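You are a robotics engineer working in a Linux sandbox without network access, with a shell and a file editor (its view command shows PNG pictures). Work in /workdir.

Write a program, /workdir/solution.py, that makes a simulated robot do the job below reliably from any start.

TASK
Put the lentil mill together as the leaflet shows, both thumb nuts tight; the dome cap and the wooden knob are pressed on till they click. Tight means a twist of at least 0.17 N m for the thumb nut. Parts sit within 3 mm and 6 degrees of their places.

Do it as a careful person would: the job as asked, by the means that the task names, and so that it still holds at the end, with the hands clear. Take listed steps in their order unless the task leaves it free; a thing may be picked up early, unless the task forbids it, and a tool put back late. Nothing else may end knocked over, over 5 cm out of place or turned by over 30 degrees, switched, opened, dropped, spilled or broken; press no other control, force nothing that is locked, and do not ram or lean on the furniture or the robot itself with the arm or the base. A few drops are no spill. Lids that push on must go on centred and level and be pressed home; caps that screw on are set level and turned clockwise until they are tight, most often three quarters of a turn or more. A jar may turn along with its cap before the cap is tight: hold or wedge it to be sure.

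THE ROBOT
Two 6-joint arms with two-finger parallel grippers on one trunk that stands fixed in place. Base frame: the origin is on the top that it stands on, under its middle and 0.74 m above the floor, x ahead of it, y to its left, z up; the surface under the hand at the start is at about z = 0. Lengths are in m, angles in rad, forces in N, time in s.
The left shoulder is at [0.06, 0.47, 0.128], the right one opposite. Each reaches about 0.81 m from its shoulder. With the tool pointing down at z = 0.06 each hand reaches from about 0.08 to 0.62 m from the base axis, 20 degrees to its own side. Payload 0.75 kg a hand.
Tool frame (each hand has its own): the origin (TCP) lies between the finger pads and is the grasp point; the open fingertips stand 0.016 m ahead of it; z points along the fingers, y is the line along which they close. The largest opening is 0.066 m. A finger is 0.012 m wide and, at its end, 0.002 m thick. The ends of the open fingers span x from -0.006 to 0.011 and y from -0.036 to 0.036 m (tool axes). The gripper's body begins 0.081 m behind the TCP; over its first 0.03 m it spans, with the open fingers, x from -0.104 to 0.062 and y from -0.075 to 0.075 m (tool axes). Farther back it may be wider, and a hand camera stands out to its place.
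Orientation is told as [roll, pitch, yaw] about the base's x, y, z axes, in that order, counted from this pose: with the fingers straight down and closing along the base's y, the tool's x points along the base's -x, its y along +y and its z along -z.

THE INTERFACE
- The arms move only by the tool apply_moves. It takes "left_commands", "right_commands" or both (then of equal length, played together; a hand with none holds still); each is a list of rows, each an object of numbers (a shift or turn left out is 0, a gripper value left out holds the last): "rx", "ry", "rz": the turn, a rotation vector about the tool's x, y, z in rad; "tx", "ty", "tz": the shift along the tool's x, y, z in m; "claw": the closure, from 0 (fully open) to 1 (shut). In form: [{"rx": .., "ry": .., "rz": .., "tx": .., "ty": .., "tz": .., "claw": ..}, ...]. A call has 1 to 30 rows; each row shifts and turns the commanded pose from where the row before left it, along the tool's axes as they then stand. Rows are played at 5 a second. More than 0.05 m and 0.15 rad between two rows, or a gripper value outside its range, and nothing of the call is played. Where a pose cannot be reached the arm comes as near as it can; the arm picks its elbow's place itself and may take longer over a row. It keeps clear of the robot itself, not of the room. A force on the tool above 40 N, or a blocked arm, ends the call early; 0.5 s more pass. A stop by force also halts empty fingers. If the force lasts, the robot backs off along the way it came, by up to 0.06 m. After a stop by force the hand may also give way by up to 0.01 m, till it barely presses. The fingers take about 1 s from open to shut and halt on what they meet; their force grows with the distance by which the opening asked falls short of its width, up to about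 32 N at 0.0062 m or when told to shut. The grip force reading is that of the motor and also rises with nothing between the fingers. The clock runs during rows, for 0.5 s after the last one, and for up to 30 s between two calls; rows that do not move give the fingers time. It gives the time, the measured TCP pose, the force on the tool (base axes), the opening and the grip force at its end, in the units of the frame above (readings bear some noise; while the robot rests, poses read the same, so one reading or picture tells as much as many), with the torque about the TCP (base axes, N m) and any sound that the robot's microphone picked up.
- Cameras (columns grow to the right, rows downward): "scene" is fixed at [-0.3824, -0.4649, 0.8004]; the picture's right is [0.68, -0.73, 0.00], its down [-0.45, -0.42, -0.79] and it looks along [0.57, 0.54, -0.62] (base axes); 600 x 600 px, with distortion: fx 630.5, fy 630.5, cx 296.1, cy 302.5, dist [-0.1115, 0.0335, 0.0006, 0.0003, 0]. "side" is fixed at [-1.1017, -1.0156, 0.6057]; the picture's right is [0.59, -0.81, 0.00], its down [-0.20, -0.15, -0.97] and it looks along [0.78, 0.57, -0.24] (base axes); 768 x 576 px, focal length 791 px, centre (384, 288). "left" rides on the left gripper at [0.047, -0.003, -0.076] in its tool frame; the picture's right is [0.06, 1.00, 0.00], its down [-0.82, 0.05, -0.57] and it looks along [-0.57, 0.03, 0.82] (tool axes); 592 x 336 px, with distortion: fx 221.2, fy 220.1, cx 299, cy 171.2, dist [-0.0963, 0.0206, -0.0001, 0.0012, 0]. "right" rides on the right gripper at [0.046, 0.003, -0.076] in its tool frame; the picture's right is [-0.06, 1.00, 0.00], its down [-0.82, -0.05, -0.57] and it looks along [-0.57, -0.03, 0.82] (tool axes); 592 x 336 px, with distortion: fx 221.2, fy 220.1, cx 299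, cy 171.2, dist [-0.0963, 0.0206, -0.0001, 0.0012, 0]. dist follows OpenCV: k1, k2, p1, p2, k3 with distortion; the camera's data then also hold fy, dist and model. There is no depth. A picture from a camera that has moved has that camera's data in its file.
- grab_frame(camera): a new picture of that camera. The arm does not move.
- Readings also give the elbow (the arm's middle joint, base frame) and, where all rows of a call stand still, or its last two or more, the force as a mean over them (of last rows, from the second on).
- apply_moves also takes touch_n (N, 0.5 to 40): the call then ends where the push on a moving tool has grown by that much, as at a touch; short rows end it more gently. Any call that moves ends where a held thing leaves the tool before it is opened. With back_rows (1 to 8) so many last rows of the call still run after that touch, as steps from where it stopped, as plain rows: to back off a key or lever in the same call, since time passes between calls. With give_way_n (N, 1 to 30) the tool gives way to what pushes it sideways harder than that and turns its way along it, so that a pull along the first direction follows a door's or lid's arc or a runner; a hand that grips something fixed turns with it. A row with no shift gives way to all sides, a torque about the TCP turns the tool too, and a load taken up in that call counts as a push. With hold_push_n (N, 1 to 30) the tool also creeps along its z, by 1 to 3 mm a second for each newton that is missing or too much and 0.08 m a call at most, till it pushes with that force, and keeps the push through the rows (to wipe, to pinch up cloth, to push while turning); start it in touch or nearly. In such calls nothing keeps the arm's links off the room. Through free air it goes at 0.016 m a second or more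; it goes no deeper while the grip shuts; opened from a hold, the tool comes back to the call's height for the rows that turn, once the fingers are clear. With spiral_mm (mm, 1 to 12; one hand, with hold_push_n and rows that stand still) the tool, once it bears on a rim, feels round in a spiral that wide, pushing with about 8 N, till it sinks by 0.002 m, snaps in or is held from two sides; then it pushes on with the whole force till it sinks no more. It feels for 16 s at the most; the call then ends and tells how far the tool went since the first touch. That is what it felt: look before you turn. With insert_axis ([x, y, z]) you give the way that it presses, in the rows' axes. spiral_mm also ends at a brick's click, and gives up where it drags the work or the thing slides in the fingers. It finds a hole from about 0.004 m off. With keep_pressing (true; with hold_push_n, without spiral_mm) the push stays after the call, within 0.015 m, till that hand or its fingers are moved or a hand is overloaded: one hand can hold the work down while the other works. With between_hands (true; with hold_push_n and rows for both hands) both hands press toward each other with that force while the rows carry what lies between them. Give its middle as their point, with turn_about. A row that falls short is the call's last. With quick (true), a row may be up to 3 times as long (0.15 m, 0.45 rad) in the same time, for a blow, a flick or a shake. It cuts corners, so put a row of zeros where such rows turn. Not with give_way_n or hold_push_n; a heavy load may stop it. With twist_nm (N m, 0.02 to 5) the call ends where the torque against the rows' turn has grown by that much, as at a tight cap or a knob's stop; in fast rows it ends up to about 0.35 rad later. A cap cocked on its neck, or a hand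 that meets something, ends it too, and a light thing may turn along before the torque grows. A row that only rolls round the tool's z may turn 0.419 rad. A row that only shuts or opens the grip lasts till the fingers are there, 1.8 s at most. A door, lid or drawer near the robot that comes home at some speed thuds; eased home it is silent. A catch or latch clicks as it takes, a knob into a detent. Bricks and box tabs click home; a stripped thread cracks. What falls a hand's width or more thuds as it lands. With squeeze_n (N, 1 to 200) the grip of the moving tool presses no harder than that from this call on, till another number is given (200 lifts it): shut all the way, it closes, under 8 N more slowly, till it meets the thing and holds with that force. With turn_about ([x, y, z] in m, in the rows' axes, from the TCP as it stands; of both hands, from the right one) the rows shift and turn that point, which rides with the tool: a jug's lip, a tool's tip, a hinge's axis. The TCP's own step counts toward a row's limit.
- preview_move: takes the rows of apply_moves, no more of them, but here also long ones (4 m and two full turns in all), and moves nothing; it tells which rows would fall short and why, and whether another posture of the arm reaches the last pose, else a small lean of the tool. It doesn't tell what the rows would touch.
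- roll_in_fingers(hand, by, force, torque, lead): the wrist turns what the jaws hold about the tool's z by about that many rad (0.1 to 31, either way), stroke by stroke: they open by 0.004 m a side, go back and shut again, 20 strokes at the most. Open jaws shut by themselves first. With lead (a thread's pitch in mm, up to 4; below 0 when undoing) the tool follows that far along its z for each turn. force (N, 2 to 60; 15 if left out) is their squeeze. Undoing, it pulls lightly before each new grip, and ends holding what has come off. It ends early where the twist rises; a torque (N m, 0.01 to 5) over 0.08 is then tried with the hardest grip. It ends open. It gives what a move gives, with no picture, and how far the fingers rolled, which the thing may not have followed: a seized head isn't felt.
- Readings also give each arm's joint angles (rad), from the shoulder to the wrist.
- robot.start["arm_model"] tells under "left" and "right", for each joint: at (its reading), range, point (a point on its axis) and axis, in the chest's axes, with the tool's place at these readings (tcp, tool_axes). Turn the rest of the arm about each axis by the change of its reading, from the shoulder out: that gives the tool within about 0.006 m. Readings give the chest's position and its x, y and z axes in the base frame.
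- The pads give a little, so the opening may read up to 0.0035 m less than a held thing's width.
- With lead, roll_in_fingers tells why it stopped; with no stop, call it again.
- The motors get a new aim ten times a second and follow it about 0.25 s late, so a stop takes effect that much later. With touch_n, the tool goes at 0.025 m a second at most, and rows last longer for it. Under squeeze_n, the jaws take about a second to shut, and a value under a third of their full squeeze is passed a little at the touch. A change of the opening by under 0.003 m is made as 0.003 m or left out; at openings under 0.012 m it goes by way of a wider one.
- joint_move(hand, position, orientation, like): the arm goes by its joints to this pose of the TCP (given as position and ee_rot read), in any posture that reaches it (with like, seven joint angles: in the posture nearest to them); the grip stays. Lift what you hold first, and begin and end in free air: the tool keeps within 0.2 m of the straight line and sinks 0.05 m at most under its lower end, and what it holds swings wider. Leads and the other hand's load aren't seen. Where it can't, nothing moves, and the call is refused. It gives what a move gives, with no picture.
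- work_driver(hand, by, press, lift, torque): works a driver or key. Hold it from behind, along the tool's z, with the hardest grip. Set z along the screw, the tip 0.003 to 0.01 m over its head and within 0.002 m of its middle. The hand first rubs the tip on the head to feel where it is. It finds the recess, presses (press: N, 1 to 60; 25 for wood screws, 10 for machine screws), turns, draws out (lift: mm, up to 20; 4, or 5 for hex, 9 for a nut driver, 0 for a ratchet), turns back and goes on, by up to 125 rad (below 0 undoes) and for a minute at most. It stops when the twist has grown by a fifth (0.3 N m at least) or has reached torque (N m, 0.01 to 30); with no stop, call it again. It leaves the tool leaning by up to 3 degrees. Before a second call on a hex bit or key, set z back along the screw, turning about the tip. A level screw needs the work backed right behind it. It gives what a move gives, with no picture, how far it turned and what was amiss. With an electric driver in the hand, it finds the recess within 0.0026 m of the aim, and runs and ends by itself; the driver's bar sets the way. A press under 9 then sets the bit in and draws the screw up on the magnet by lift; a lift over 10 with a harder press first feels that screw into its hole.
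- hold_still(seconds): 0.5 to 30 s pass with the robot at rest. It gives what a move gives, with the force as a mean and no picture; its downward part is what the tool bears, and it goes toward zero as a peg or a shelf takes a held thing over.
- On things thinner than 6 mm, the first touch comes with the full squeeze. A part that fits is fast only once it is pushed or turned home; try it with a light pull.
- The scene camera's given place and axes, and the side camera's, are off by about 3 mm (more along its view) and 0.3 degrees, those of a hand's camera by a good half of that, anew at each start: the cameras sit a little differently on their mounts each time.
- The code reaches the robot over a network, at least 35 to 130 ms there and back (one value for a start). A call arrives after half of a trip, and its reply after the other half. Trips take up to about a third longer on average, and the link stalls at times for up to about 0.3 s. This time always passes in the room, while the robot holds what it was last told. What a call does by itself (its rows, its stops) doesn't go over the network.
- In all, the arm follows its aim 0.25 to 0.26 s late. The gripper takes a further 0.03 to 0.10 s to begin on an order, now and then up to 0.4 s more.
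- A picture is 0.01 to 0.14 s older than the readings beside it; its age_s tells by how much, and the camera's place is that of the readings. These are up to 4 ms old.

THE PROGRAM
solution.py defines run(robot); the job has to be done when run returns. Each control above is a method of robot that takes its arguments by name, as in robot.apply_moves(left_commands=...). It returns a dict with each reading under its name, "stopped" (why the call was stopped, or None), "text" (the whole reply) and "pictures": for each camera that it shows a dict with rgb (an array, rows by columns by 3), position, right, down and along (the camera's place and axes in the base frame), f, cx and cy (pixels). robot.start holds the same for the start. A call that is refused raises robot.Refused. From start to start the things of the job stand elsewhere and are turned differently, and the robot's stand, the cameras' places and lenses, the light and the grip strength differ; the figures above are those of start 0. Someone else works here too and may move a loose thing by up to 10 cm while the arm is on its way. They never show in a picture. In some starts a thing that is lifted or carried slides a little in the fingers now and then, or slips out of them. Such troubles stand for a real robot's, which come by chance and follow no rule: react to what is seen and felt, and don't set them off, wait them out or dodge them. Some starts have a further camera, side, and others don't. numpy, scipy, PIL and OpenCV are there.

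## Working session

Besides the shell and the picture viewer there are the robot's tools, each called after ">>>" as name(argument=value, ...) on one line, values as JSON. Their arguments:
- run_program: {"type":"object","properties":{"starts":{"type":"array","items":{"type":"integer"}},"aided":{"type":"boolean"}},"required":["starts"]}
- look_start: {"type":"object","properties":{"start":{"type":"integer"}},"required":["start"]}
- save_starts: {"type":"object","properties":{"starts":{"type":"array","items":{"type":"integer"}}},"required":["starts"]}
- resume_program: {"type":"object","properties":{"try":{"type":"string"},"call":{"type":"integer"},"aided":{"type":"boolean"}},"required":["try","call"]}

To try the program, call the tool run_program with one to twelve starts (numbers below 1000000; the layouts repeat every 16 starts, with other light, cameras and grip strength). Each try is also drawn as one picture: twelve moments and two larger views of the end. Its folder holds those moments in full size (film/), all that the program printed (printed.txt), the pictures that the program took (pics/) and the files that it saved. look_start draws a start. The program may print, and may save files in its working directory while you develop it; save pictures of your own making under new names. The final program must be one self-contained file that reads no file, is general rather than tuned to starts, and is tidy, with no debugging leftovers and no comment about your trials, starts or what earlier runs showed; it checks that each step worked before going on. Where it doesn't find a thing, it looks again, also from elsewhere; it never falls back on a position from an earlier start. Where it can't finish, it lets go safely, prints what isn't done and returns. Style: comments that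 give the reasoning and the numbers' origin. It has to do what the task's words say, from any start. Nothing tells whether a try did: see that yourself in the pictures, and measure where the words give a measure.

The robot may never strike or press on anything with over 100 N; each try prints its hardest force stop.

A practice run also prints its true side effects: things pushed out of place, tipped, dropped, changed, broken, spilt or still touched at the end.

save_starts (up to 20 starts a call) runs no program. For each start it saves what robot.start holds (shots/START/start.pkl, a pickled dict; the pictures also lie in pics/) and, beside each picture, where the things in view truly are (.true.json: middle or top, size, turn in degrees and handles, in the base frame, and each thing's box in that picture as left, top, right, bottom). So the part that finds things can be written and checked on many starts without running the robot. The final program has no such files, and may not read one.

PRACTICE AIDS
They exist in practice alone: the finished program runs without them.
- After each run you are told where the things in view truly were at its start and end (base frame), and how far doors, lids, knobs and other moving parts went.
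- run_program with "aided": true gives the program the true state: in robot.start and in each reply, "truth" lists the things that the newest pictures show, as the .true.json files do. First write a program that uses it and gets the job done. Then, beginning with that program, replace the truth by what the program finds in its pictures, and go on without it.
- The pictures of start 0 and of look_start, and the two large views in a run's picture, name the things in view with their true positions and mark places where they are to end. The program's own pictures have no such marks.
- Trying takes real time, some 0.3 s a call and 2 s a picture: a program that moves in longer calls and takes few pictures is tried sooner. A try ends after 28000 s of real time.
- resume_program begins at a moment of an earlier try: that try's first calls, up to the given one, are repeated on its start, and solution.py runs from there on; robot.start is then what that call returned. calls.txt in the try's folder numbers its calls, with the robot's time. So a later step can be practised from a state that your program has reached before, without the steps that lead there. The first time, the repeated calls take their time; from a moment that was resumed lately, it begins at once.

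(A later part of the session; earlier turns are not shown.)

```bash
cd /workdir && cat src/f_arm.py src/k_steps.py
```

```text
# ----------------------------------------------------------------------------
# Moving an arm
# ----------------------------------------------------------------------------

class Trouble(Exception):
    """A step did not go as it should."""


class NotFound(Trouble):
    """A whole search was in vain."""


# A moving joint trails its aim by BAND (rad) for its friction, and by DROOP per N m of the arm's weight.
BAND = np.array([5.0, 11.0, 8.0, 2.5, 2.5, 5.0]) * 1e-3
DROOP = np.array([0.0, 2.8, 2.7, 10.0, 10.0, 0.0]) * 1e-3


class Arm:
    """One arm. Goals are true poses; aim is the commanded pose, in the terms of the readings."""

    def __init__(self, robot, side, rig):
        self.robot, self.side, self.rig, self.chain = robot, side, rig, rig.chains[side]
        self.heard = ''   # the sounds since it was last cleared
        self.note(robot.start)
        self.held = self.hold = self.grip = None   # the part in the fingers, how it is held, its pose in the tool's frame
        self.trim = self.droop(self.q)   # what the aim needs beyond the friction, learnt on the spot
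        self.lose_aim()
        # Out of the other arm's way and the cameras', the hand high in front of its own shoulder.
        self.home = self.need(frame((0.36, 0.96 * self.chain.shoulder[1], 0.27), hand_axes()))
        self.blank = Shot(robot.start['pictures'][side])   # tells what the camera would show from elsewhere
        self.blank.mask_fingers(inverse(rig.mounts[side]), FULL_OPENING)

    def note(self, reply):
        self.reply = reply
        joints = read_joints(reply, self.side)
        # The pose is read with more digits than the joints are.
        q = self.chain.solve(read_pose(reply, self.side), joints)
        self.q = q if q is not None and np.abs(q - joints).max() < 0.02 else joints
        self.opening = reply[self.side + '_opening']
        self.force = np.array(reply[self.side + '_wrist_force'], float)
        self.twist = reply[self.side + '_torque'][2]
        self.listen(reply)

    def listen(self, reply):
        self.heard += reply.get('text', '').partition('heard:')[2].partition('\n')[0]

    @property
    def pose(self):
        return self.rig.tool(self.side, self.q)

    def droop(self, q):
        return -DROOP * self.rig.sag_rows(self.side, q).sum(1)

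    def rough(self, goal, margin=0.04):
        """Readings for a true pose, good to a millimetre or two, or None within margin (rad) of out of reach."""
        wrist = 1 if goal[2, 2] < -0.3 else -1   # a level hand has its wrist bent upward
        q = self.chain.outline(goal, wrist)
        if q is None:
            return None
        q -= self.rig.errors(self.side)[:6]
        low, high = self.chain.range.T
        # The arm is straight at an elbow reading of 0.2; near that it is too weak outward.
        # It would meet the robot's body turned inward by over 1.345, or with the elbow folded to 2.6.
        good = q[0] < 1.335 - margin and 0.3 + 3 * margin < q[2] < 2.56 - margin and abs(q[3]) < 1.7 and wrist * q[4] > 0.15
        return q if good and (q > low + 0.01 + margin).all() and (q < high - 0.01 - margin).all() else None

    def readings(self, goal, near):
        """The exact readings for a true pose, from those of a pose near it."""
        offsets = self.rig.offsets(self.side, near)
        q = self.chain.solve(goal, near + offsets)
        if q is None:
            raise Trouble('a pose is out of reach')
        return q - offsets

    def need(self, goal):
        """The exact readings for a true pose that the arm may take."""
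        q = self.rough(goal, 0.0)
        if q is None:
            raise Trouble('a pose is out of reach')
        return self.readings(goal, q)

    def play(self, path, width=None, **options):
        """Sends the aim through path (joint readings), one row each."""
        for first in range(0, len(path), 30):
            rows, aim = [], self.aim
            for q in path[first:first + 30]:
                step = gap(inverse(aim) @ self.chain.forward(q), np.eye(4))
                if abs(step[5]) > 0.15:
                    step[:5] = 0   # only a pure roll may be that long
                row = dict(zip(('tx', 'ty', 'tz', 'rx', 'ry', 'rz'), map(float, step)))
                if width is not None:
                    row['claw'] = float(np.clip(1 - width / FULL_OPENING, 0, 1))
                rows.append(row)
                aim = aim @ nudge(np.eye(4), step)
            self.note(self.robot.apply_moves(**{self.side + '_commands': rows}, **options))
            self.aim, self.aim_q = aim, q
            log_move(self, path[first:first + 30], width)  # DEV
            if self.reply['stopped'] or 'out of reach' in self.reply['text']:
                self.lose_aim()
                if 'twist_nm' in options and any(why in self.reply['text'] for why in ('torque grew', 'left the tool')):
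                    return   # a nut has come to its seat, or the fingers slip round it
                raise Trouble(self.reply['stopped'] or 'a move fell short')

    def lose_aim(self):
        """After a call that ended early: the aim is then the measured pose."""
        self.aim_q, self.aim = self.q, self.chain.forward(self.q)

    def anchor(self, goal=None):
        """Rows only shift the aim, and their sum drifts; a joint move, in free air, sets it outright."""
        q = self.q if goal is None else goal
        q = q + self.droop(q)
        aim = self.chain.forward(q)
        angles = Rotation.from_matrix(aim[:3, :3] @ HAND_DOWN).as_euler('xyz')
        self.note(self.robot.joint_move(hand=self.side, position=aim[:3, 3].tolist(), orientation=angles.tolist(),
                                        like=np.insert(q, 2, 0.0).tolist()))
        self.aim, self.aim_q, self.trim = aim, q, self.droop(q)

    def pace(self, path, speed):
        """Rows along a path of joint readings: at most speed (m/s), eased at both ends."""
        path = np.array(path)
        poses = [self.chain.forward(q) for q in path]
        steps = np.array([gap(b, a) for a, b in zip(poses, poses[1:])])
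        # In rows: 5 a second, each turning 0.12 rad at most (the limit is 0.15).
        length = np.r_[0, np.cumsum(np.maximum(np.linalg.norm(steps[:, :3], axis=1) / (speed / 5),
                                               np.linalg.norm(steps[:, 3:], axis=1) / 0.12) + 1e-9)]
        whole = max(1, int(np.ceil(length[-1])))
        shares = np.cumsum([0.5] + [1.0] * (whole - 1) + [0.35, 0.15] if whole > 1 else [0.7, 0.3])
        return np.array([np.interp(shares / shares[-1] * length[-1], length, column) for column in path.T]).T

    def swing(self, stops, speed=0.2, width=None):
        """Goes through the readings in stops, in straight lines of the joints."""
        corners = [self.aim_q] + [q + self.droop(q) for q in stops]
        path = np.vstack([corners[0]] + [np.linspace(a, b, 12)[1:] for a, b in zip(corners, corners[1:])])
        self.trim = self.droop(stops[-1])
        self.play(list(self.pace(path, speed)) + [path[-1]] * 2, width)

    def line(self, start, goal):
        """The readings along a straight line between two true poses; start is near where the tool is."""
        step = gap(goal, start)
        count = 2 + int(np.linalg.norm(step[:3]) / 0.01 + np.linalg.norm(step[3:]) / 0.1)
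        path = [self.q]
        for share in np.linspace(0, 1, count)[:-1]:
            path.append(self.readings(nudge(start, share * step), path[-1]))
        path = np.array(path[1:] + [self.need(goal)])
        if np.abs(np.diff(path, axis=0)).max() > 1:
            raise Trouble('a line leads across the end of the wrist\'s range')
        return path

    def glide(self, goal, speed=0.05, start=None, width=None, rest=1):
        """Goes straight to goal. Each joint's aim leads by its friction, so that all set off together."""
        path = self.line(self.pose if start is None else start, goal)
        rows = self.pace(path, speed)
        heading = np.diff(np.vstack([path[0], rows]), axis=0) / np.linalg.norm(
            np.diff(np.vstack([path[0], rows]), axis=0), axis=1, keepdims=True).clip(1e-9)
        # A joint that has next to no way to go gets no lead, and stays where it sticks.
        lead = BAND * np.clip(heading * np.linalg.norm(path[-1] - path[0]) / 0.002, -1, 1)
        rows = list(rows + lead + self.trim)
        if np.linalg.norm(gap(self.chain.forward(rows[0]), self.aim)[3:]) > 0.14:
            rows = list(self.pace([self.aim_q, rows[0]], speed)) + rows[1:]   # too long a turn for one row
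        self.play(rows + rows[-1:] * rest, width)

    def arrive(self, goal, back, tolerance=1.6 * MM):
        """Glides to goal; if it ends too far off, it backs away by back and comes in again with a better aim."""
        self.glide(goal)
        for _ in range(3):
            miss = self.miss(goal, (0, 0, 0.01))
            log('   arrive', miss * 1e3, gap(goal, self.pose)[3:] * 1e3)  # DEV
            if np.abs(miss).max() < tolerance:
                break
            self.trim += 0.7 * (self.need(goal) - self.q).clip(-0.012, 0.012)
            self.glide(nudge(goal, np.r_[back, 0, 0, 0]), rest=0)
            self.glide(goal)

    def miss(self, goal, point):
        """Where point (tool's frame) should be, less where it is."""
        return apply(goal, point) - apply(self.pose, point)

    def settle(self, goal, point, tolerance, tries=8):
        """Brings point (tool's frame) sideways within tolerance of where goal has it.

        Sticking joints cannot make tiny steps, but they repeat a longer one well. So the arm backs off
        upward and comes in again the same way, with its last miss added to the aim.
        """
        q = self.need(goal)
        rising = np.sign(self.chain.jacobian(q)[1][2])
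        away = np.where([0, 1, 1, 0, 0, 0], rising, 1.0)
        for attempt in range(tries):
            far, near = q + self.trim + away * (BAND + 0.008), q + self.trim - away * BAND
            first = list(self.pace([self.aim_q, far], 0.08))
            self.play(first + [far + (near - far) * s for s in (0.5, 0.7, 0.85, 1.0, 1.0)] + [near + away * BAND / 2])
            miss = self.miss(goal, point)
            log('   settle', attempt, miss * 1e3)  # DEV
            self.trim += (q - self.q).clip(-0.015, 0.015) / (1.2 + 0.6 * attempt)
            if np.hypot(*miss[:2]) < tolerance and abs(miss[2]) < 2 * MM:
                return True
        return False

    def dip(self, depth, speed=0.015):
        """Lowers (or raises) the tool by the shoulder alone: level with the shoulder, that is straight down,
        and the other joints stay stuck just where they were set."""
        rate = self.chain.jacobian(self.q)[1][2, 1]
        start, end = self.aim_q.copy(), self.aim_q.copy()
        start[1] = self.q[1] + self.trim[1] - np.sign(rate * depth) * BAND[1]
        end[1] = start[1] - depth / rate
        self.play(list(np.linspace(start, end, 2 + int(abs(depth) / speed * 5))[1:]) + [end])

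    def poise(self, goal, point, drop, tolerance):
        """Sets the tool where a dip by drop will bring it to goal."""
        q = self.need(goal)
        q[1] += drop / self.chain.jacobian(q)[1][2, 1]
        hover = self.rig.tool(self.side, q)
        miss = self.miss(hover, point)
        if np.hypot(*miss[:2]) > tolerance or abs(miss[2]) > 0.0025 or np.abs(gap(hover, self.pose)[3:]).max() > 0.015:
            self.settle(hover, point, tolerance, 4)

    def feel(self, push, spiral):
        """Lets the robot rub the held part round on a rim (spiral, in mm) and push it in where it sinks."""
        self.note(self.robot.apply_moves(**{self.side + '_commands': [{}] * 5}, hold_push_n=push, spiral_mm=spiral,
                                         insert_axis=(-self.aim[2, :3]).tolist()))
        log('   felt', brief(self).split('left tool went')[-1])  # DEV
        self.lose_aim()

    def roll(self, wrist, step=0.4, **options):
        """Turns the last joint alone, to the reading wrist."""
        end = np.r_[self.aim_q[:5], wrist]
        self.play(list(np.linspace(self.aim_q, end, 2 + int(abs(wrist - self.aim_q[5]) / step))[1:]) + [end], **options)

    def relax(self):
        """Takes any push off, so that the hand stays where it is when the fingers open."""
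        self.play([self.q + self.trim])

    def fingers(self, width, squeeze=200):
        self.play([self.aim_q] * 3, width, squeeze_n=squeeze)

    def look(self):
        reply = self.robot.grab_frame(camera=self.side)
        self.listen(reply)
        shot = Shot(reply['pictures'][self.side])
        shot.truth = note_truth(reply)  # DEV
        q = self.chain.solve(shot.pose @ inverse(self.rig.mounts[self.side]), self.q)
        self.q = self.q if q is None else q
        shot.side, shot.q, shot.opening = self.side, self.q, self.opening
        self.rig.place(shot)
        return shot


# ----------------------------------------------------------------------------
# The job, step by step, and what to do after a mishap
# ----------------------------------------------------------------------------

ROUNDS = 24   # moves and mishaps allowed for one step


class Job(Fitting):

    first_shots = ()   # those of the calibration, which also serve the first search

    def shift(self, part, plan):
        log('  shift', part.kind.name, plan.arm.side, plan.hold.point * 1e3, plan.hold.width, plan.hold.jaws, plan.strain, plan.place[:2, 3] * 1e3)  # DEV
        if self.take(part, plan):
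            self.set_down(plan.arm, plan.place)

    def in_lane(self, part):
        if part.kind is DRAWER or self.part(DRAWER).state == 'fitted':
            return False
        return cKDTree(self.lane()[:, :2]).query(part.cloud[:, :2])[0].min() < 0.006

    def hemmed_in(self, part):
        """Whether the parts still to be fitted before it would leave no good way to take a loose part."""
        coming = [apply(self.rig.mill @ other.seat, other.kind.cloud) for other in self.parts[:self.parts.index(part)]]
        grips = [grip for grip in grips_for(part.kind, part.kind.holds[:1], *[part.place[2, :3]] * 2) if grip.strain < 0.7]

        def within_reach(planner):
            return any(planner.on_table(arm, part.place, grip) < 1.5 for grip in grips for arm in self.arms)

        return not within_reach(Planner(self, part, coming)) and within_reach(Planner(self, part))

    def free(self, part):
        """Shifts a neighbour of a part that the fingers can't get at."""
        gaps = {other: cKDTree(part.cloud[:, :2]).query(other.cloud[:, :2])[0].min()
                for other in self.those('loose') if other is not part}
        for other in sorted(gaps, key=gaps.get):
            plan = Planner(self, other).shift(part) if gaps[other] < 0.04 else NO_PLAN
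            if plan is not NO_PLAN:
                return self.shift(other, plan)
        part.lose()   # it may not lie as it seemed to
        raise Trouble('no grip suits the %s' % part.kind.name)

    def fetch(self, part):
        """One move toward having a loose part in the left hand: it may first be shifted, and so may others."""
        for other in self.those('loose'):
            if other is not part and (self.in_lane(other) or self.hemmed_in(other)):
                plan = Planner(self, other).shift()
                if plan is not NO_PLAN:
                    return self.shift(other, plan)
                if self.in_lane(other):
                    return self.free(other)
        planner = Planner(self, part)
        plan = planner.to_seat(part.place)
        # The spindle is safest in its block: on the table it has only its journal to stand on.
        reluctance = 4.0 if part.kind is SPINDLE else 0.5
        if plan.strain > reluctance + 0.7:
            detour = planner.shift()
            if detour.strain + reluctance < plan.strain:
                return self.shift(part, detour)
        if plan is NO_PLAN:
            return self.free(part)
        log('  plan', part.kind.name, plan.strain, [np.degrees(Rotation.from_matrix((p @ plan.grip)[:3, :3] @ HAND_DOWN).as_euler('xyz'))[1:] for p in (part.place, plan.place)])  # DEV
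        if self.take(part, plan):
            part.seat, part.on_stud = inverse(self.rig.mill) @ plan.place, False
            self.left.heard = self.right.heard = ''

    def seat_part(self, place):
        """Takes the held part from its first close fit to its place."""
        way = {NUT: self.screw_on, CAP: self.press_on, KNOB: self.set_knob}.get(self.left.held.kind, self.slide_down)
        way(self.left, place)

    def sight_perched(self, shot, part):
        """Fits a part that is on its spindle or stud, at whatever height and heading it rests there."""
        kind, place = part.kind, self.rig.mill @ part.seat
        levels = np.array((0, 3, 6) + WAYS_IN[kind][1]) * MM
        turns = wrap(np.arange(0, 2 * np.pi / kind.fold, 0.1), 2 * np.pi / kind.fold) if kind.fold else (0,)
        # Below its last close fit it can only be headed the right way, unless the spindle has turned with it.
        guesses = [lifted(place, level) @ frame(yaw=t) for level in levels
                   for t in (turns if level >= levels[-1] or kind in (CONE, CRANK) else (0,))]
        return seek(shot, kind.model, guesses, belief(shot, (0.0008, 0.0008, 0.003), (0.02, 0.02, 0.1)), 2,
                    self.screens(shot, part), 6)

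    def take_up_again(self, part):
        """Looks at a part that was left on the mill, and goes on with it if it is not home."""
        arm, kind, place = self.left, part.kind, self.rig.mill @ part.seat
        planner = Planner(self, part)
        strain, hold, grip = min((Grip(grip.strain + planner.on_mill(arm, place, grip), grip.hold, grip.tool)
                                  for grip in grips_for(kind, [kind.hold.snug])), key=lambda grip: grip.strain)
        if strain == np.inf:
            raise Trouble('no grip suits the %s where it is' % kind.name)
        self.make_way(arm)
        self.travel(arm, lifted(place @ grip, WAYS_IN[kind][0] * MM + 0.015), hold.jaws)
        shot = arm.look()
        sight = self.sight_perched(shot, part)
        log_sight('loose', part, sight, shot, sight and gap(sight.place, place) * 1e3)  # DEV
        if not sight or sight.score < 0.42:
            part.lose()
            raise Trouble('the %s is not on the mill' % kind.name)
        part.place = place
        part.place = part.alike(sight.place)
        off = gap(part.place, place)
        if kind not in (NUT, CAP) and off[2] < HOME_GAP and np.hypot(*off[3:5]) < JAMMED:
            part.state, part.place = 'fitted', place @ frame(yaw=off[5] * (kind is CRANK))
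            return
        arm.glide(lifted(upright(part.place) @ grip, 0.02))
        self.grasp(arm, part, upright(part.place), hold, grip)
        if np.hypot(*gap(arm.pose @ arm.grip, place)[3:5]) > JAMMED and not part.on_stud:
            raise Trouble('the %s is askew' % kind.name)
        if not part.on_stud:
            arm.dip(0.004)
        self.seat_part(place)

    def still_fit(self, arm):
        """Whether the hand could bring the part to its seat as it holds it now."""
        part, grip = arm.held, Grip(0, arm.hold, inverse(arm.grip))
        return (arm is self.left and stands(part.place) and -grip.tool[2, 2] > 0.9
                and Planner(self, part).on_mill(arm, self.rig.mill @ part.seat, grip) < 3)

    def take_stock(self, keep=None):
        """After a mishap: notes what has left the fingers, and gets the hands into free air, holding at most keep."""
        for arm in self.arms:
            part = arm.held
            if part:
                arm.relax()
                arm.fingers(0.0)
                place = self.rig.mill @ part.seat
                if arm.opening > 0.001:
                    self.sight_held(arm.look(), arm)
                else:
                    arm.held, part.place = None, arm.pose @ arm.grip
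                    part.lose()
                    log('   DROPPED', part.kind.name, part.place[:3, 3] * 1e3)  # DEV
                    if np.hypot(*gap(part.place, place)[:2]) < (0.08 if part.kind is DRAWER else 0.01):
                        part.place = part.place if part.kind is DRAWER else place
                        part.state, self.crank_seen = 'perched', False
            self.rise_clear(arm)
            if arm.held and not (arm.held is keep and self.still_fit(arm)):
                self.put_aside(arm)   # on the table it stands level again, and can be taken afresh

    def advance(self, part):
        """Does the next thing that the step with this part calls for."""
        if part.state == 'held' and part.kind is DRAWER:
            self.slide_in(self.left)
        elif part.state == 'held':
            self.seat_part(self.lower(self.left))
        elif self.those('missing'):
            shots, self.first_shots = self.first_shots, ()
            self.search(shots)
        elif part.kind is KNOB and not self.crank_seen:
            self.survey_crank()
        elif part.kind is KNOB and abs(self.swing()) > CRANK_PLAY:
            self.turn_crank()
        elif part.state == 'loose':
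            self.fetch(part)
        else:
            {DRAWER: self.push_drawer, KNOB: self.pinch_knob}.get(part.kind, self.take_up_again)(part)

    def prepare(self):
        for arm in self.arms:
            arm.anchor(arm.home)
        self.find_furniture()
        self.first_shots = self.calibrate(self.right) + self.calibrate(self.left)
        for shot in self.first_shots:
            self.rig.place(shot)
        self.refine_leaflet(self.first_shots)
        log_rig(self)  # DEV

    def assemble(self):
        rounds, troubled = dict.fromkeys(self.parts, 0), False
        while len(self.those('fitted')) < len(self.parts):
            part = next(part for part in self.parts if part.state != 'fitted')
            rounds[part] += 1
            if rounds[part] > ROUNDS:
                raise Trouble('too many mishaps with the %s' % part.kind.name)
            log_round(self, part, rounds[part], troubled)  # DEV
            try:
                if troubled:
                    # On the table the spindle has only its journal to stand on: mostly it stays in the hand.
                    self.take_stock(part if part.kind is SPINDLE and rounds[part] % 6 else None)
                troubled = False
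                self.advance(part)
            except (Trouble, self.robot.Refused) as trouble:
                log('TROUBLE', str(trouble)[:200], [f'{f.name}:{f.lineno}' for f in traceback.extract_tb(trouble.__traceback__)][1:])  # DEV
                print('Mishap with the %s: %s' % (part.kind.name, str(trouble).partition(';')[0]))
                rounds[part] += ROUNDS // 3 * isinstance(trouble, NotFound)
                troubled = True
            if 'pop' in self.left.heard + self.right.heard and self.part(CAP).state == 'fitted':
                # The cap has been prised off its catch.
                self.part(CAP).state, self.left.heard, self.right.heard = 'perched', '', ''

    def withdraw(self):
        """Leaves the hands empty and clear of everything, as far as that can be done safely."""
        for action in (self.take_stock, lambda: self.make_way(self.left), lambda: self.make_way(self.right)):
            try:
                action()
            except (Trouble, self.robot.Refused) as trouble:
                print('On withdrawing: %s' % trouble)


def run(robot):
    robot = Counted(robot)  # DEV
    job = Job(robot)
    try:
        job.prepare()
        job.assemble()
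    except (Trouble, robot.Refused) as trouble:
        print('Giving up: %s' % trouble)
    finally:
        job.withdraw()
    undone = [part.kind.name for part in job.parts if part.state != 'fitted']
    print('Not fitted: ' + ', '.join(undone) if undone else 'The mill is put together.')
```

```bash
cd /workdir && cat src/j_job.py
```

```text
# ----------------------------------------------------------------------------
# Fitting a part
# ----------------------------------------------------------------------------

# The point of a part that meets its counterpart first (mm above its origin).
MOUTHS = {SPINDLE: -12, HOPPER: 26.2}
NUT_PITCH, NUT_TURNS = 0.001, 6   # from the thread's start to the seat
HOME_GAP = 0.004   # a part that has come as near as this to its seat drops onto it when let go
JAMMED = 0.08   # rad; a part that sticks at such a slant has to come off again
TIGHT = 0.17   # N m
WELL_TIGHT = 0.28   # the twist aimed at: the wrist's friction, which is taken off the reading, varies by 0.05 N m
WRIST_END = 2.95   # rad; its range ends at 3.14
CRANK_PLAY = 0.15   # rad; a crank that has swung by less is set right by the hand that presses its knob


def clicked(sounds):
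    return any(word in sounds for word in ('snap', 'click'))


class Fitting(Handling):
    """Bringing each part to its seat."""

    crank_seen = True   # the crank has not been touched since its heading was last known

    def mill_in(self, shot):
        """The mill's pose as this shot has it: what is seen beside it is then free of the arm's errors."""
        mill = Sight(shot, MILL, inverse(shot.pose) @ self.rig.mill, belief(shot, 0.0005, 0.002),
                     others=self.screens(shot, MILL))
        log_sight('aim', None, mill, shot, gap(mill.place, self.rig.mill) * 1e3)  # DEV
        return mill.place if mill.score > 0.35 else self.rig.mill

    def take_aim(self, arm):
        """Looks at the held part and the mill together; gives the part's place."""
        shot, seat = arm.look(), arm.held.seat
        self.sight_held(shot, arm)
        base = self.mill_in(shot)
        if arm.held.kind is not KNOB:
            return base @ seat
        sight = self.sight_crank(shot, base, turns=self.swing() + np.arange(-0.5, 0.5, 0.05))
        self.part(CRANK).place = sight.place if sight else self.part(CRANK).place
        if not sight or abs(self.swing()) > 2 * CRANK_PLAY:
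            self.crank_seen = False
            raise Trouble('the crank is not where the knob belongs')
        pin = apply(sight.place, PIN_TOP)
        return frame(pin - WAYS_IN[KNOB][0] * MM * UP, (base @ seat)[:3, :3])

    def height(self, arm, place):
        """How far the held part is above its place."""
        return (arm.pose @ arm.grip)[2, 3] - place[2, 3]

    def wiggle(self, arm, place, below, twist):
        """Feels for the way in till the held part has sunk to below; a keyed part is also tried turned by twist."""
        for attempt, turned in enumerate((0, twist, -twist)):
            level = self.height(arm, place)
            if level < below:
                return True
            if attempt:
                over = lifted(place, level + 0.002) @ frame(yaw=turned) @ inverse(arm.grip)
                arm.glide(lifted(arm.pose, 0.002), speed=0.02)
                arm.glide(over, speed=0.02)
                arm.dip(self.height(arm, place) - level + 0.002)
            if self.height(arm, place) > below:
                arm.feel(6, 4 + attempt)
                self.sight_held(arm.look(), arm)   # what felt like sinking may have been a slide in the fingers
            log('   wiggle', attempt, gap(arm.pose @ arm.grip, place) * 1e3, arm.force)  # DEV
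        return self.height(arm, place) < below

    def lower(self, arm):
        """Brings the held part over its seat and into its first close fit; gives its place."""
        kind = arm.held.kind
        over, gates = WAYS_IN[kind]
        self.travel(arm, lifted(self.rig.mill @ arm.held.seat, over * MM + 0.012) @ inverse(arm.grip))
        place = self.take_aim(arm)
        # The last look and the fine setting are made in free air, just over the first thing it could touch.
        free = {CONE: 86, HOPPER: 39.8, COLLAR: 30, CRANK: 19.7, RING: 10}.get(kind, gates[0]) * MM + 0.003
        arm.glide(lifted(place, free) @ inverse(arm.grip), rest=2)
        place = self.take_aim(arm)
        mouth = apply(arm.grip, (0, 0, MOUTHS.get(kind, 0) * MM))
        arm.poise(lifted(place, gates[0] * MM) @ inverse(arm.grip), mouth, free - gates[0] * MM, 0.7 * MM)
        log('   over', gap(arm.pose @ arm.grip, place) * 1e3)  # DEV
        arm.dip(self.height(arm, place) - gates[0] * MM + 0.005)
        log('   dipped', gap(arm.pose @ arm.grip, place) * 1e3, arm.force, sound(arm))  # DEV
        return place

    def release(self, arm, place, state='fitted'):
        part = arm.held
        self.let_go(arm, state, 0.018 if part.kind is CRANK else 0.008)   # a touch would set the crank turning
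        part.place = place

    def sink(self, arm, place, level):
        arm.glide(lifted(place, level) @ inverse(arm.grip), speed=0.025,
                  start=lifted(place, self.height(arm, place)) @ inverse(arm.grip))
        log('   sunk', level * 1e3, gap(arm.pose @ arm.grip, place) * 1e3, arm.force, sound(arm))  # DEV

    def slide_down(self, arm, place):
        """Takes a part that only rests on its seat through its close fits."""
        kind = arm.held.kind
        twist = {CONE: 0.08, HOPPER: 0.02, CRANK: 0.06, RING: 0.05}.get(kind, 0.0)
        for number, gate in enumerate(np.array(WAYS_IN[kind][1]) * MM):
            if number and self.height(arm, place) > gate - 0.002:
                self.sink(arm, place, gate - 0.005)
            if not self.wiggle(arm, place, gate - 0.002, twist):
                if number:
                    # It is threaded on and can't fall off; let go, it levels itself and may slide on.
                    self.release(arm, lifted(place, gate), 'perched')
                raise Trouble('the %s does not go on' % kind.name)
        level = self.height(arm, place)
        if level > 0.001:
            self.sink(arm, place, -0.003)
        elif level < -0.002:
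            arm.dip(level + 0.001)   # pushed past its seat, it has tilted in the fingers and would spring back
        self.sight_held(arm.look(), arm)
        off = gap(arm.pose @ arm.grip, place)
        if off[2] > HOME_GAP:
            if np.hypot(*off[3:5]) < JAMMED and off[2] < WAYS_IN[kind][1][0] * MM - 0.005:
                self.release(arm, lifted(place, off[2]), 'perched')
            raise Trouble('the %s does not go all the way down' % kind.name)
        self.release(arm, place)

    # ---- the drawer

    def slide_in(self, arm):
        """The drawer's back end is set on the plinth's ledge and slid in as far as the fingers can follow."""
        part = arm.held
        self.travel(arm, self.drawer_pose(arm, self.rig.mill @ part.seat, (-0.095, 0, 0.02)))
        place = self.take_aim(arm)
        arm.glide(self.drawer_pose(arm, place, (-0.0915, 0, 0.007)), speed=0.03, rest=2)
        place = self.take_aim(arm)
        arm.poise(self.drawer_pose(arm, place, (-0.0915, 0, 0.001)), apply(arm.grip, (0.087, 0, 0)), 0.006, 1.0 * MM)
        arm.dip(arm.pose[2, 3] - self.drawer_pose(arm, place, (-0.0915, 0, 0.0005))[2, 3])
        log('   on ledge', gap(arm.pose @ arm.grip, place) * 1e3, arm.force)  # DEV
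        reached = self.feed(arm, place, -0.041, (0.0006, 0.0))
        if reached < -0.055:
            arm.glide(self.drawer_pose(arm, place, (-0.1, 0, 0.002)), speed=0.03)
            raise Trouble('the drawer does not go in')
        self.let_go(arm, 'perched', play=0.01)
        part.place = place @ frame((reached, 0, 0))

    def sight_drawer(self, part):
        """Looks at the drawer in its opening, from over its knob; gives how far it is from home (below 0)."""
        arm, place = self.left, self.rig.mill @ part.seat
        out = min(0.0, (inverse(place) @ part.place)[0, 3])
        self.travel(arm, place @ frame((out - 0.019, 0, 0.063), HAND_DOWN), DRAWER_KNOB.jaws)
        shot = arm.look()
        place, edge = self.mill_in(shot) @ part.seat, frame((-0.0095, 0, 0))
        # From 41 mm out it tips over the plinth's edge, till its back end has used up the opening's 2.3 mm of play.
        guesses = [place @ edge @ frame(R=turn((0, -tilt, 0))) @ inverse(edge) @ frame((x, 0, 0))
                   for x in np.arange(-0.076, 0.001, 0.002) for tilt in (0, 0.0023 / (0.0965 + x) * (x < -0.037))]
        info, others = belief(shot, (0.001, 0.001, 0.0004), (0.004, 0.004, 0.01)), self.screens(shot, part)
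        sight = max((Sight(shot, DRAWER_FRONT, inverse(shot.pose) @ guess, info, others=others, reaches=(3, 2))
                     for guess in guesses), key=Sight.evidence)
        log_sight('loose', part, sight, shot)  # DEV
        if sight.score < 0.35:
            part.lose()
            raise Trouble('the drawer is not in its opening')
        part.place = sight.place
        return (inverse(place) @ sight.place)[0, 3]

    def push_drawer(self, part):
        """One look at the drawer in its opening; unless it is home, it is taken by its knob and slid on."""
        arm, place = self.left, self.rig.mill @ part.seat
        self.make_way(arm)
        out = self.sight_drawer(part)
        log('   home', out * 1e3)  # DEV
        if out > -0.002:   # the sight is good to 0.7 mm
            part.state, part.place = 'fitted', place
            return
        # The hand leans back as far as the arm allows: upright, the fingers would meet the mill's front.
        for lean in (-0.3, -0.2, -0.1):
            grip = grip_pose(DRAWER_KNOB, 0.0, lean)
            if arm.rough(part.place @ grip, 0.02) is not None:
                break
        arm.glide(lifted(part.place @ grip, 0.03), rest=0)
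        self.close_on(arm, part, part.place, DRAWER_KNOB, grip)
        try:
            self.feed(arm, place, 0.0, (0.0, 0.001))
        finally:
            arm.relax()
            arm.fingers(0.027)
            arm.held, part.state, part.place = None, 'perched', arm.pose @ arm.grip
            arm.glide(nudge(arm.pose, np.r_[-0.008 * place[:3, 0] + 0.04 * UP, 0, 0, 0]))

    def drawer_pose(self, arm, place, offset):
        """The tool's pose for the drawer at offset from its place.

        The opening is only 2 mm higher than the drawer. So it goes in with its back end 3 mm low, which
        then surely lies on the ledge (it turns in the fingers as need be), and is levelled once inside.
        """
        pivot = frame(DRAWER.hold.point)
        pitch = np.interp(offset[0], (-0.08, -0.055), (0.045, 0.005))
        return place @ frame(offset) @ pivot @ frame(R=turn((0, pitch, 0))) @ inverse(arm.grip @ pivot)

    def feed(self, arm, place, end, lead):
        """Slides the held drawer on toward end, step by step, steering it along; gives how far it came.

        Its front is kept 1.2 mm high: else its back end would rise against the spindle's bearing, or its
        front plate meet the plinth. lead (y, z) makes up for the arm's straying as it sets off.
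        """
        track = np.array([0, 0, 0.0012])
        steer, sideways = track + (0, *lead), [0.0018, -0.0018, 0.0032, -0.0032, 0.0]

        def where():
            return apply(inverse(place) @ arm.pose @ arm.grip, DRAWER.hold.point) - DRAWER.hold.point

        def slide(x):
            arm.glide(self.drawer_pose(arm, place, steer + (x, 0, 0)), speed=0.025,
                      start=self.drawer_pose(arm, place, steer + (where()[0], 0, 0)))

        while True:
            before = where()[0]
            last = end - before < 0.016
            slide(end + (0.007 if end == 0 else 0.003) if last else before + 0.013)
            at = where()
            log('   fed', at * 1e3, steer * 1e3, arm.force)  # DEV
            stuck, inside = last or at[0] - before < 0.005, at[0] > -0.085
            if stuck and (at[0] > end - 0.004 or not sideways):
                return at[0]
            if inside:
                track[1:] = 0, max(track[2], 0.0012) + 0.0007 * stuck
            else:
                # It has met a side of the opening. Raised now, its back end would meet the top as well.
                track[1:] = sideways[0], min(track[2], at[2]) - 0.0003
            if stuck:
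                slide(at[0] - 0.006)
                sideways.pop(0)
            steer[1:] += np.array([0.6 if inside else 0.9, 0.6]) * (track - at)[1:]
            steer = steer.clip(track - 0.003, track + 0.003)

    # ---- the thumb nuts

    def regrip(self, arm, place, level):
        """Lets go of the nut, turns the hand back above it, and grips it again on the stud's axis.

        Gives the twist that the empty wrist's own friction reads as.
        """
        arm.relax()   # else a finger would stay on the nut, and draw it off if its thread has not yet taken
        arm.fingers(NUT_ON_STUD.width + 0.008)
        arm.dip(-0.011, 0.03)
        arm.anchor()
        arm.roll(-WRIST_END * arm.chain.senses[5])
        friction = -arm.twist
        tool = lifted(frame(place[:3, 3]) @ grip_pose(NUT_ON_STUD, yaw_of(arm.pose @ frame(R=HAND_DOWN)), 0.0), level)
        arm.poise(tool, (0, 0, 0.012), 0.011, 1.2 * MM)
        arm.dip(arm.pose[2, 3] - tool[2, 3], 0.03)
        log('   regrip', friction, arm.miss(tool, (0, 0, 0.012)) * 1e3, gap(tool, arm.pose)[3:] * 1e3)  # DEV
        arm.fingers(0.0)
        if not NUT_ON_STUD.fits(arm.opening):
            raise Trouble('the nut is not in the fingers')
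        arm.grip = inverse(arm.pose) @ lifted(place, level)
        return friction

    def run_down(self, arm, free):
        """One stroke of the wrist: quick for the free rad that are sure to be left, then slow. Tells if it was stopped."""
        clockwise = arm.chain.senses[5]
        for end, step in ((min(WRIST_END, arm.q[5] * clockwise + free), 0.4), (WRIST_END, 0.12)):
            if end > arm.q[5] * clockwise + 0.05:
                arm.roll(end * clockwise, step, twist_nm=0.08)
                if arm.reply['stopped']:
                    return True
        return False

    def tighten(self, arm, friction):
        """Turns on in short, brisk steps, in which the pads slip least; gives the most twist that the nut took."""
        twists = [0.0]
        # A step adds 0.13 N m at most. Readings scatter by 0.04 N m, so two in a row count.
        while len(twists) < 7 and np.mean(twists[-2:]) < WELL_TIGHT and twists[-1] < WELL_TIGHT + 0.08:
            arm.roll(arm.aim_q[5] + 0.2 * arm.chain.senses[5], twist_nm=1.0)
            twists.append(arm.twist - friction)
            if arm.reply['stopped']:
                break
        log('   tighten', friction, ' '.join('%.2f' % t for t in twists), brief(arm))  # DEV
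        return max(np.convolve(twists, (0.5, 0.5)).max(), max(twists) - 0.08)

    def screw_on(self, arm, place):
        """Turns the nut down in strokes of the wrist, and tightens it."""
        if not self.wiggle(arm, place, 0.009, 0.0):
            raise Trouble('the nut does not go onto its stud')
        part, frictions, twists, seated = arm.held, [], [], False
        left = NUT_TURNS
        if part.on_stud:
            left = np.clip((part.place[2, 3] - place[2, 3] - 0.0015) / NUT_PITCH, 0, NUT_TURNS)
        part.on_stud = True
        try:
            for stroke in range(18):
                if stroke or left < NUT_TURNS or abs(arm.grip[0, 3]) > 0.002:
                    frictions.append(self.regrip(arm, place, max(0.0, left) * NUT_PITCH))
                start = arm.q[5]
                if seated:
                    twists.append(self.tighten(arm, np.median(frictions)))
                    # A weak grip slips short of WELL_TIGHT: then three strokes that each pass TIGHT will do.
                    if twists[-1] >= WELL_TIGHT or np.sum(np.array(twists) > TIGHT + 0.02) == 3:
                        break
                    seated = twists[-1] > 0.12
                else:
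                    seated = self.run_down(arm, (left - 0.3) * 2 * np.pi)
                left -= abs(arm.q[5] - start) / (2 * np.pi)
                log('   rolled', left, arm.twist, arm.force, arm.opening * 1e3, seated)  # DEV
            else:
                raise Trouble('the nut does not get tight')
        finally:
            self.release(arm, place, 'perched')
        part.state = 'fitted'

    # ---- the crank, which turns freely with the spindle

    def swing(self):
        """How far the crank is turned from its place."""
        crank = self.part(CRANK)
        return yaw_of(inverse(self.rig.mill @ crank.seat) @ crank.place)

    def sight_crank(self, shot, mill, model=CAPPED_CRANK, turns=np.arange(-np.pi, np.pi, 0.05), bends=(0.0,)):
        """Fits the crank at one of turns, bent down by one of bends; None if it isn't made out."""
        crank = self.part(CRANK)
        guesses = [mill @ crank.seat @ frame(yaw=t) @ CRANK_SAG @ frame(R=turn((0, bend, 0)))
                   for t in turns for bend in bends]
        # The spindle has a millimetre of play.
        sight = seek(shot, model, guesses, belief(shot, (0.001, 0.001, 0.0007), (0.01, 0.01, 0.1)), 3,
                     self.screens(shot, crank, self.part(CAP), *self.those('perched')), 10, rank=Sight.evidence)
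        log_sight('crank', crank, sight, shot, sight and gap(sight.place, mill @ crank.seat @ CRANK_SAG) * 1e3)  # DEV
        return sight if sight and sight.score > 0.45 and sight.count > 100 else None

    def survey_crank(self):
        """Looks down on the crank, from one side after another, and sees whether the knob is still on it."""
        crank, knob = self.part(CRANK), self.part(KNOB)
        for yaw in (0.0, -1.5, -0.7, 0.7):
            shot = self.view(self.left, (self.rig.mill @ crank.seat)[:3, 3], yaw, 0.0, 0.16)
            bare = shot and self.sight_crank(shot, self.rig.mill)
            knobbed = shot and knob.state == 'perched' and self.sight_crank(shot, self.rig.mill, KNOBBED_CRANK)
            if bare or knobbed:
                sight = max(filter(None, (bare, knobbed)), key=Sight.evidence)
                crank.place, self.crank_seen = sight.place, True
                if sight is knobbed:
                    knob.place = upright(crank.place @ frame(np.array([CRANK_LENGTH, 0, 13]) * MM))
                elif knob.state == 'perched':
                    knob.lose()
                return
        raise Trouble('the crank is not made out')

    def turn_crank(self):
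        """Takes the crank by its bar and turns it back toward its place, by 1 rad at most."""
        arm, crank, swing = self.left, self.part(CRANK), self.swing()
        stops = [self.rig.mill @ crank.seat @ frame(yaw=swing - t) for t in np.linspace(0, np.clip(swing, -1, 1), 6)]
        planner = Planner(self, crank)
        plan = planner.carry(arm, stops[0], grips_for(CRANK, CRANK.holds[:1]), stops[-1:], planner.on_mill)
        if plan is NO_PLAN:
            raise Trouble('no grip suits the crank where it is')
        self.travel(arm, lifted(stops[0] @ plan.grip, headroom(CRANK, stops[0], plan.grip)), plan.hold.jaws)
        self.crank_seen = False
        try:
            arm.arrive(stops[0] @ plan.grip, 0.005 * UP)
            arm.fingers(0.0, squeeze=10)
            for start, stop in zip(stops, stops[1:]):
                arm.glide(stop @ plan.grip, speed=0.02, start=start @ plan.grip, rest=0)
            arm.relax()
        finally:
            arm.fingers(plan.hold.jaws)
            self.rise_clear(arm)

    # ---- the cap and the knob

    def press_on(self, arm, place):
        """The cap slides on freely, and clicks under a push of some 10 N."""
        for push in (8, 14, 20, 26):
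            arm.feel(push, 4)
            log('   pressed', push, gap(arm.pose @ arm.grip, place) * 1e3, arm.force, arm.heard)  # DEV
            if clicked(arm.heard):
                return self.release(arm, place)
        raise Trouble('the cap does not click')

    def set_knob(self, arm, place):
        """Only slides the knob onto its pin: pushed from above, the crank would prise the cap off."""
        self.sink(arm, place, 0.0015)
        # Were it on top of the pin, it would have bent the crank down.
        sight = self.sight_crank(arm.look(), self.rig.mill, turns=self.swing() + np.linspace(-0.3, 0.3, 13),
                                 bends=np.linspace(0, 0.2, 5))
        self.crank_seen = False
        log('   knob on', self.height(arm, place) * 1e3, sight and (apply(sight.place, PIN_TOP)[2] - (arm.pose @ arm.grip)[2, 3]) * 1e3)  # DEV
        if not sight or (arm.pose @ arm.grip)[2, 3] > apply(sight.place, PIN_TOP)[2] - 0.006:
            raise Trouble('the knob does not go onto its pin')
        self.release(arm, place, 'perched')

    def pinch_knob(self, knob):
        """The right hand, held level, presses the knob home: one finger on it, one under the crank."""
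        arm = self.right
        self.make_way(arm)
        stack = KNOB_HEIGHT + 0.0115   # from the crank's underside to the knob's top
        middle = (KNOB_HEIGHT - stack / 2) * UP
        ahead = unit((knob.place[:3, 3] - arm.chain.shoulder) * (1, 1, 0))
        R = np.array([np.cross(UP, ahead), UP, ahead]).T

        def tool(back, up=0.0):
            return frame(knob.place[:3, 3] + middle - R @ (0.002, -up, 0.007 + back), R)

        def aim_from(back):
            """Sights the knob, and gives the shift that would turn the crank to its place."""
            arm.glide(tool(back), speed=0.08, rest=2)
            shot = arm.look()
            self.sight_mill(shot)
            sight = seek(shot, KNOB.model, [knob.place], belief(shot, (0.004, 0.001, 0.003), 0.02), 10,
                         self.screens(shot, knob))
            log_sight('loose', knob, sight, shot, sight and gap(sight.place, knob.place) * 1e3)  # DEV
            if not sight or sight.score < 0.4:
                raise Trouble('the knob is not where it was')
            knob.place = upright(sight.place)
            return self.rig.mill[:3, 0] * (knob.seat - inverse(self.rig.mill) @ knob.place)[0, 3]

        high = arm.need(tool(0.06, 0.11))
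        ready, home, self.crank_seen = self.cruising(arm, high), False, False
        self.travel(arm, ready, 0.056)
        arm.anchor(high)
        try:
            aim_from(0.055)
            for _ in range(4):
                swing = aim_from(0.025)
                if home and np.linalg.norm(swing) < 0.003:
                    knob.state = 'fitted'
                    return
                arm.arrive(tool(0.0), -0.006 * ahead)
                arm.fingers(0.0)
                log('   pinched', arm.opening * 1e3, swing * 1e3, arm.heard)  # DEV
                # Short of its click the knob stands 1.5 mm higher; the pads give by 1 mm.
                home = clicked(self.left.heard + arm.heard) and abs(arm.opening - stack + 0.001) < 0.002
                if np.linalg.norm(swing) > 0.002:
                    arm.glide(nudge(arm.pose, np.r_[swing, 0, 0, 0]), speed=0.01)
                    knob.place = nudge(knob.place, np.r_[swing, 0, 0, 0])
                arm.relax()
                arm.fingers(0.056)
            raise Trouble('the knob does not click')
        finally:
            arm.glide(tool(0.055), width=0.056)
            arm.glide(tool(0.06, 0.11), speed=0.08)
            arm.anchor(ready)
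```

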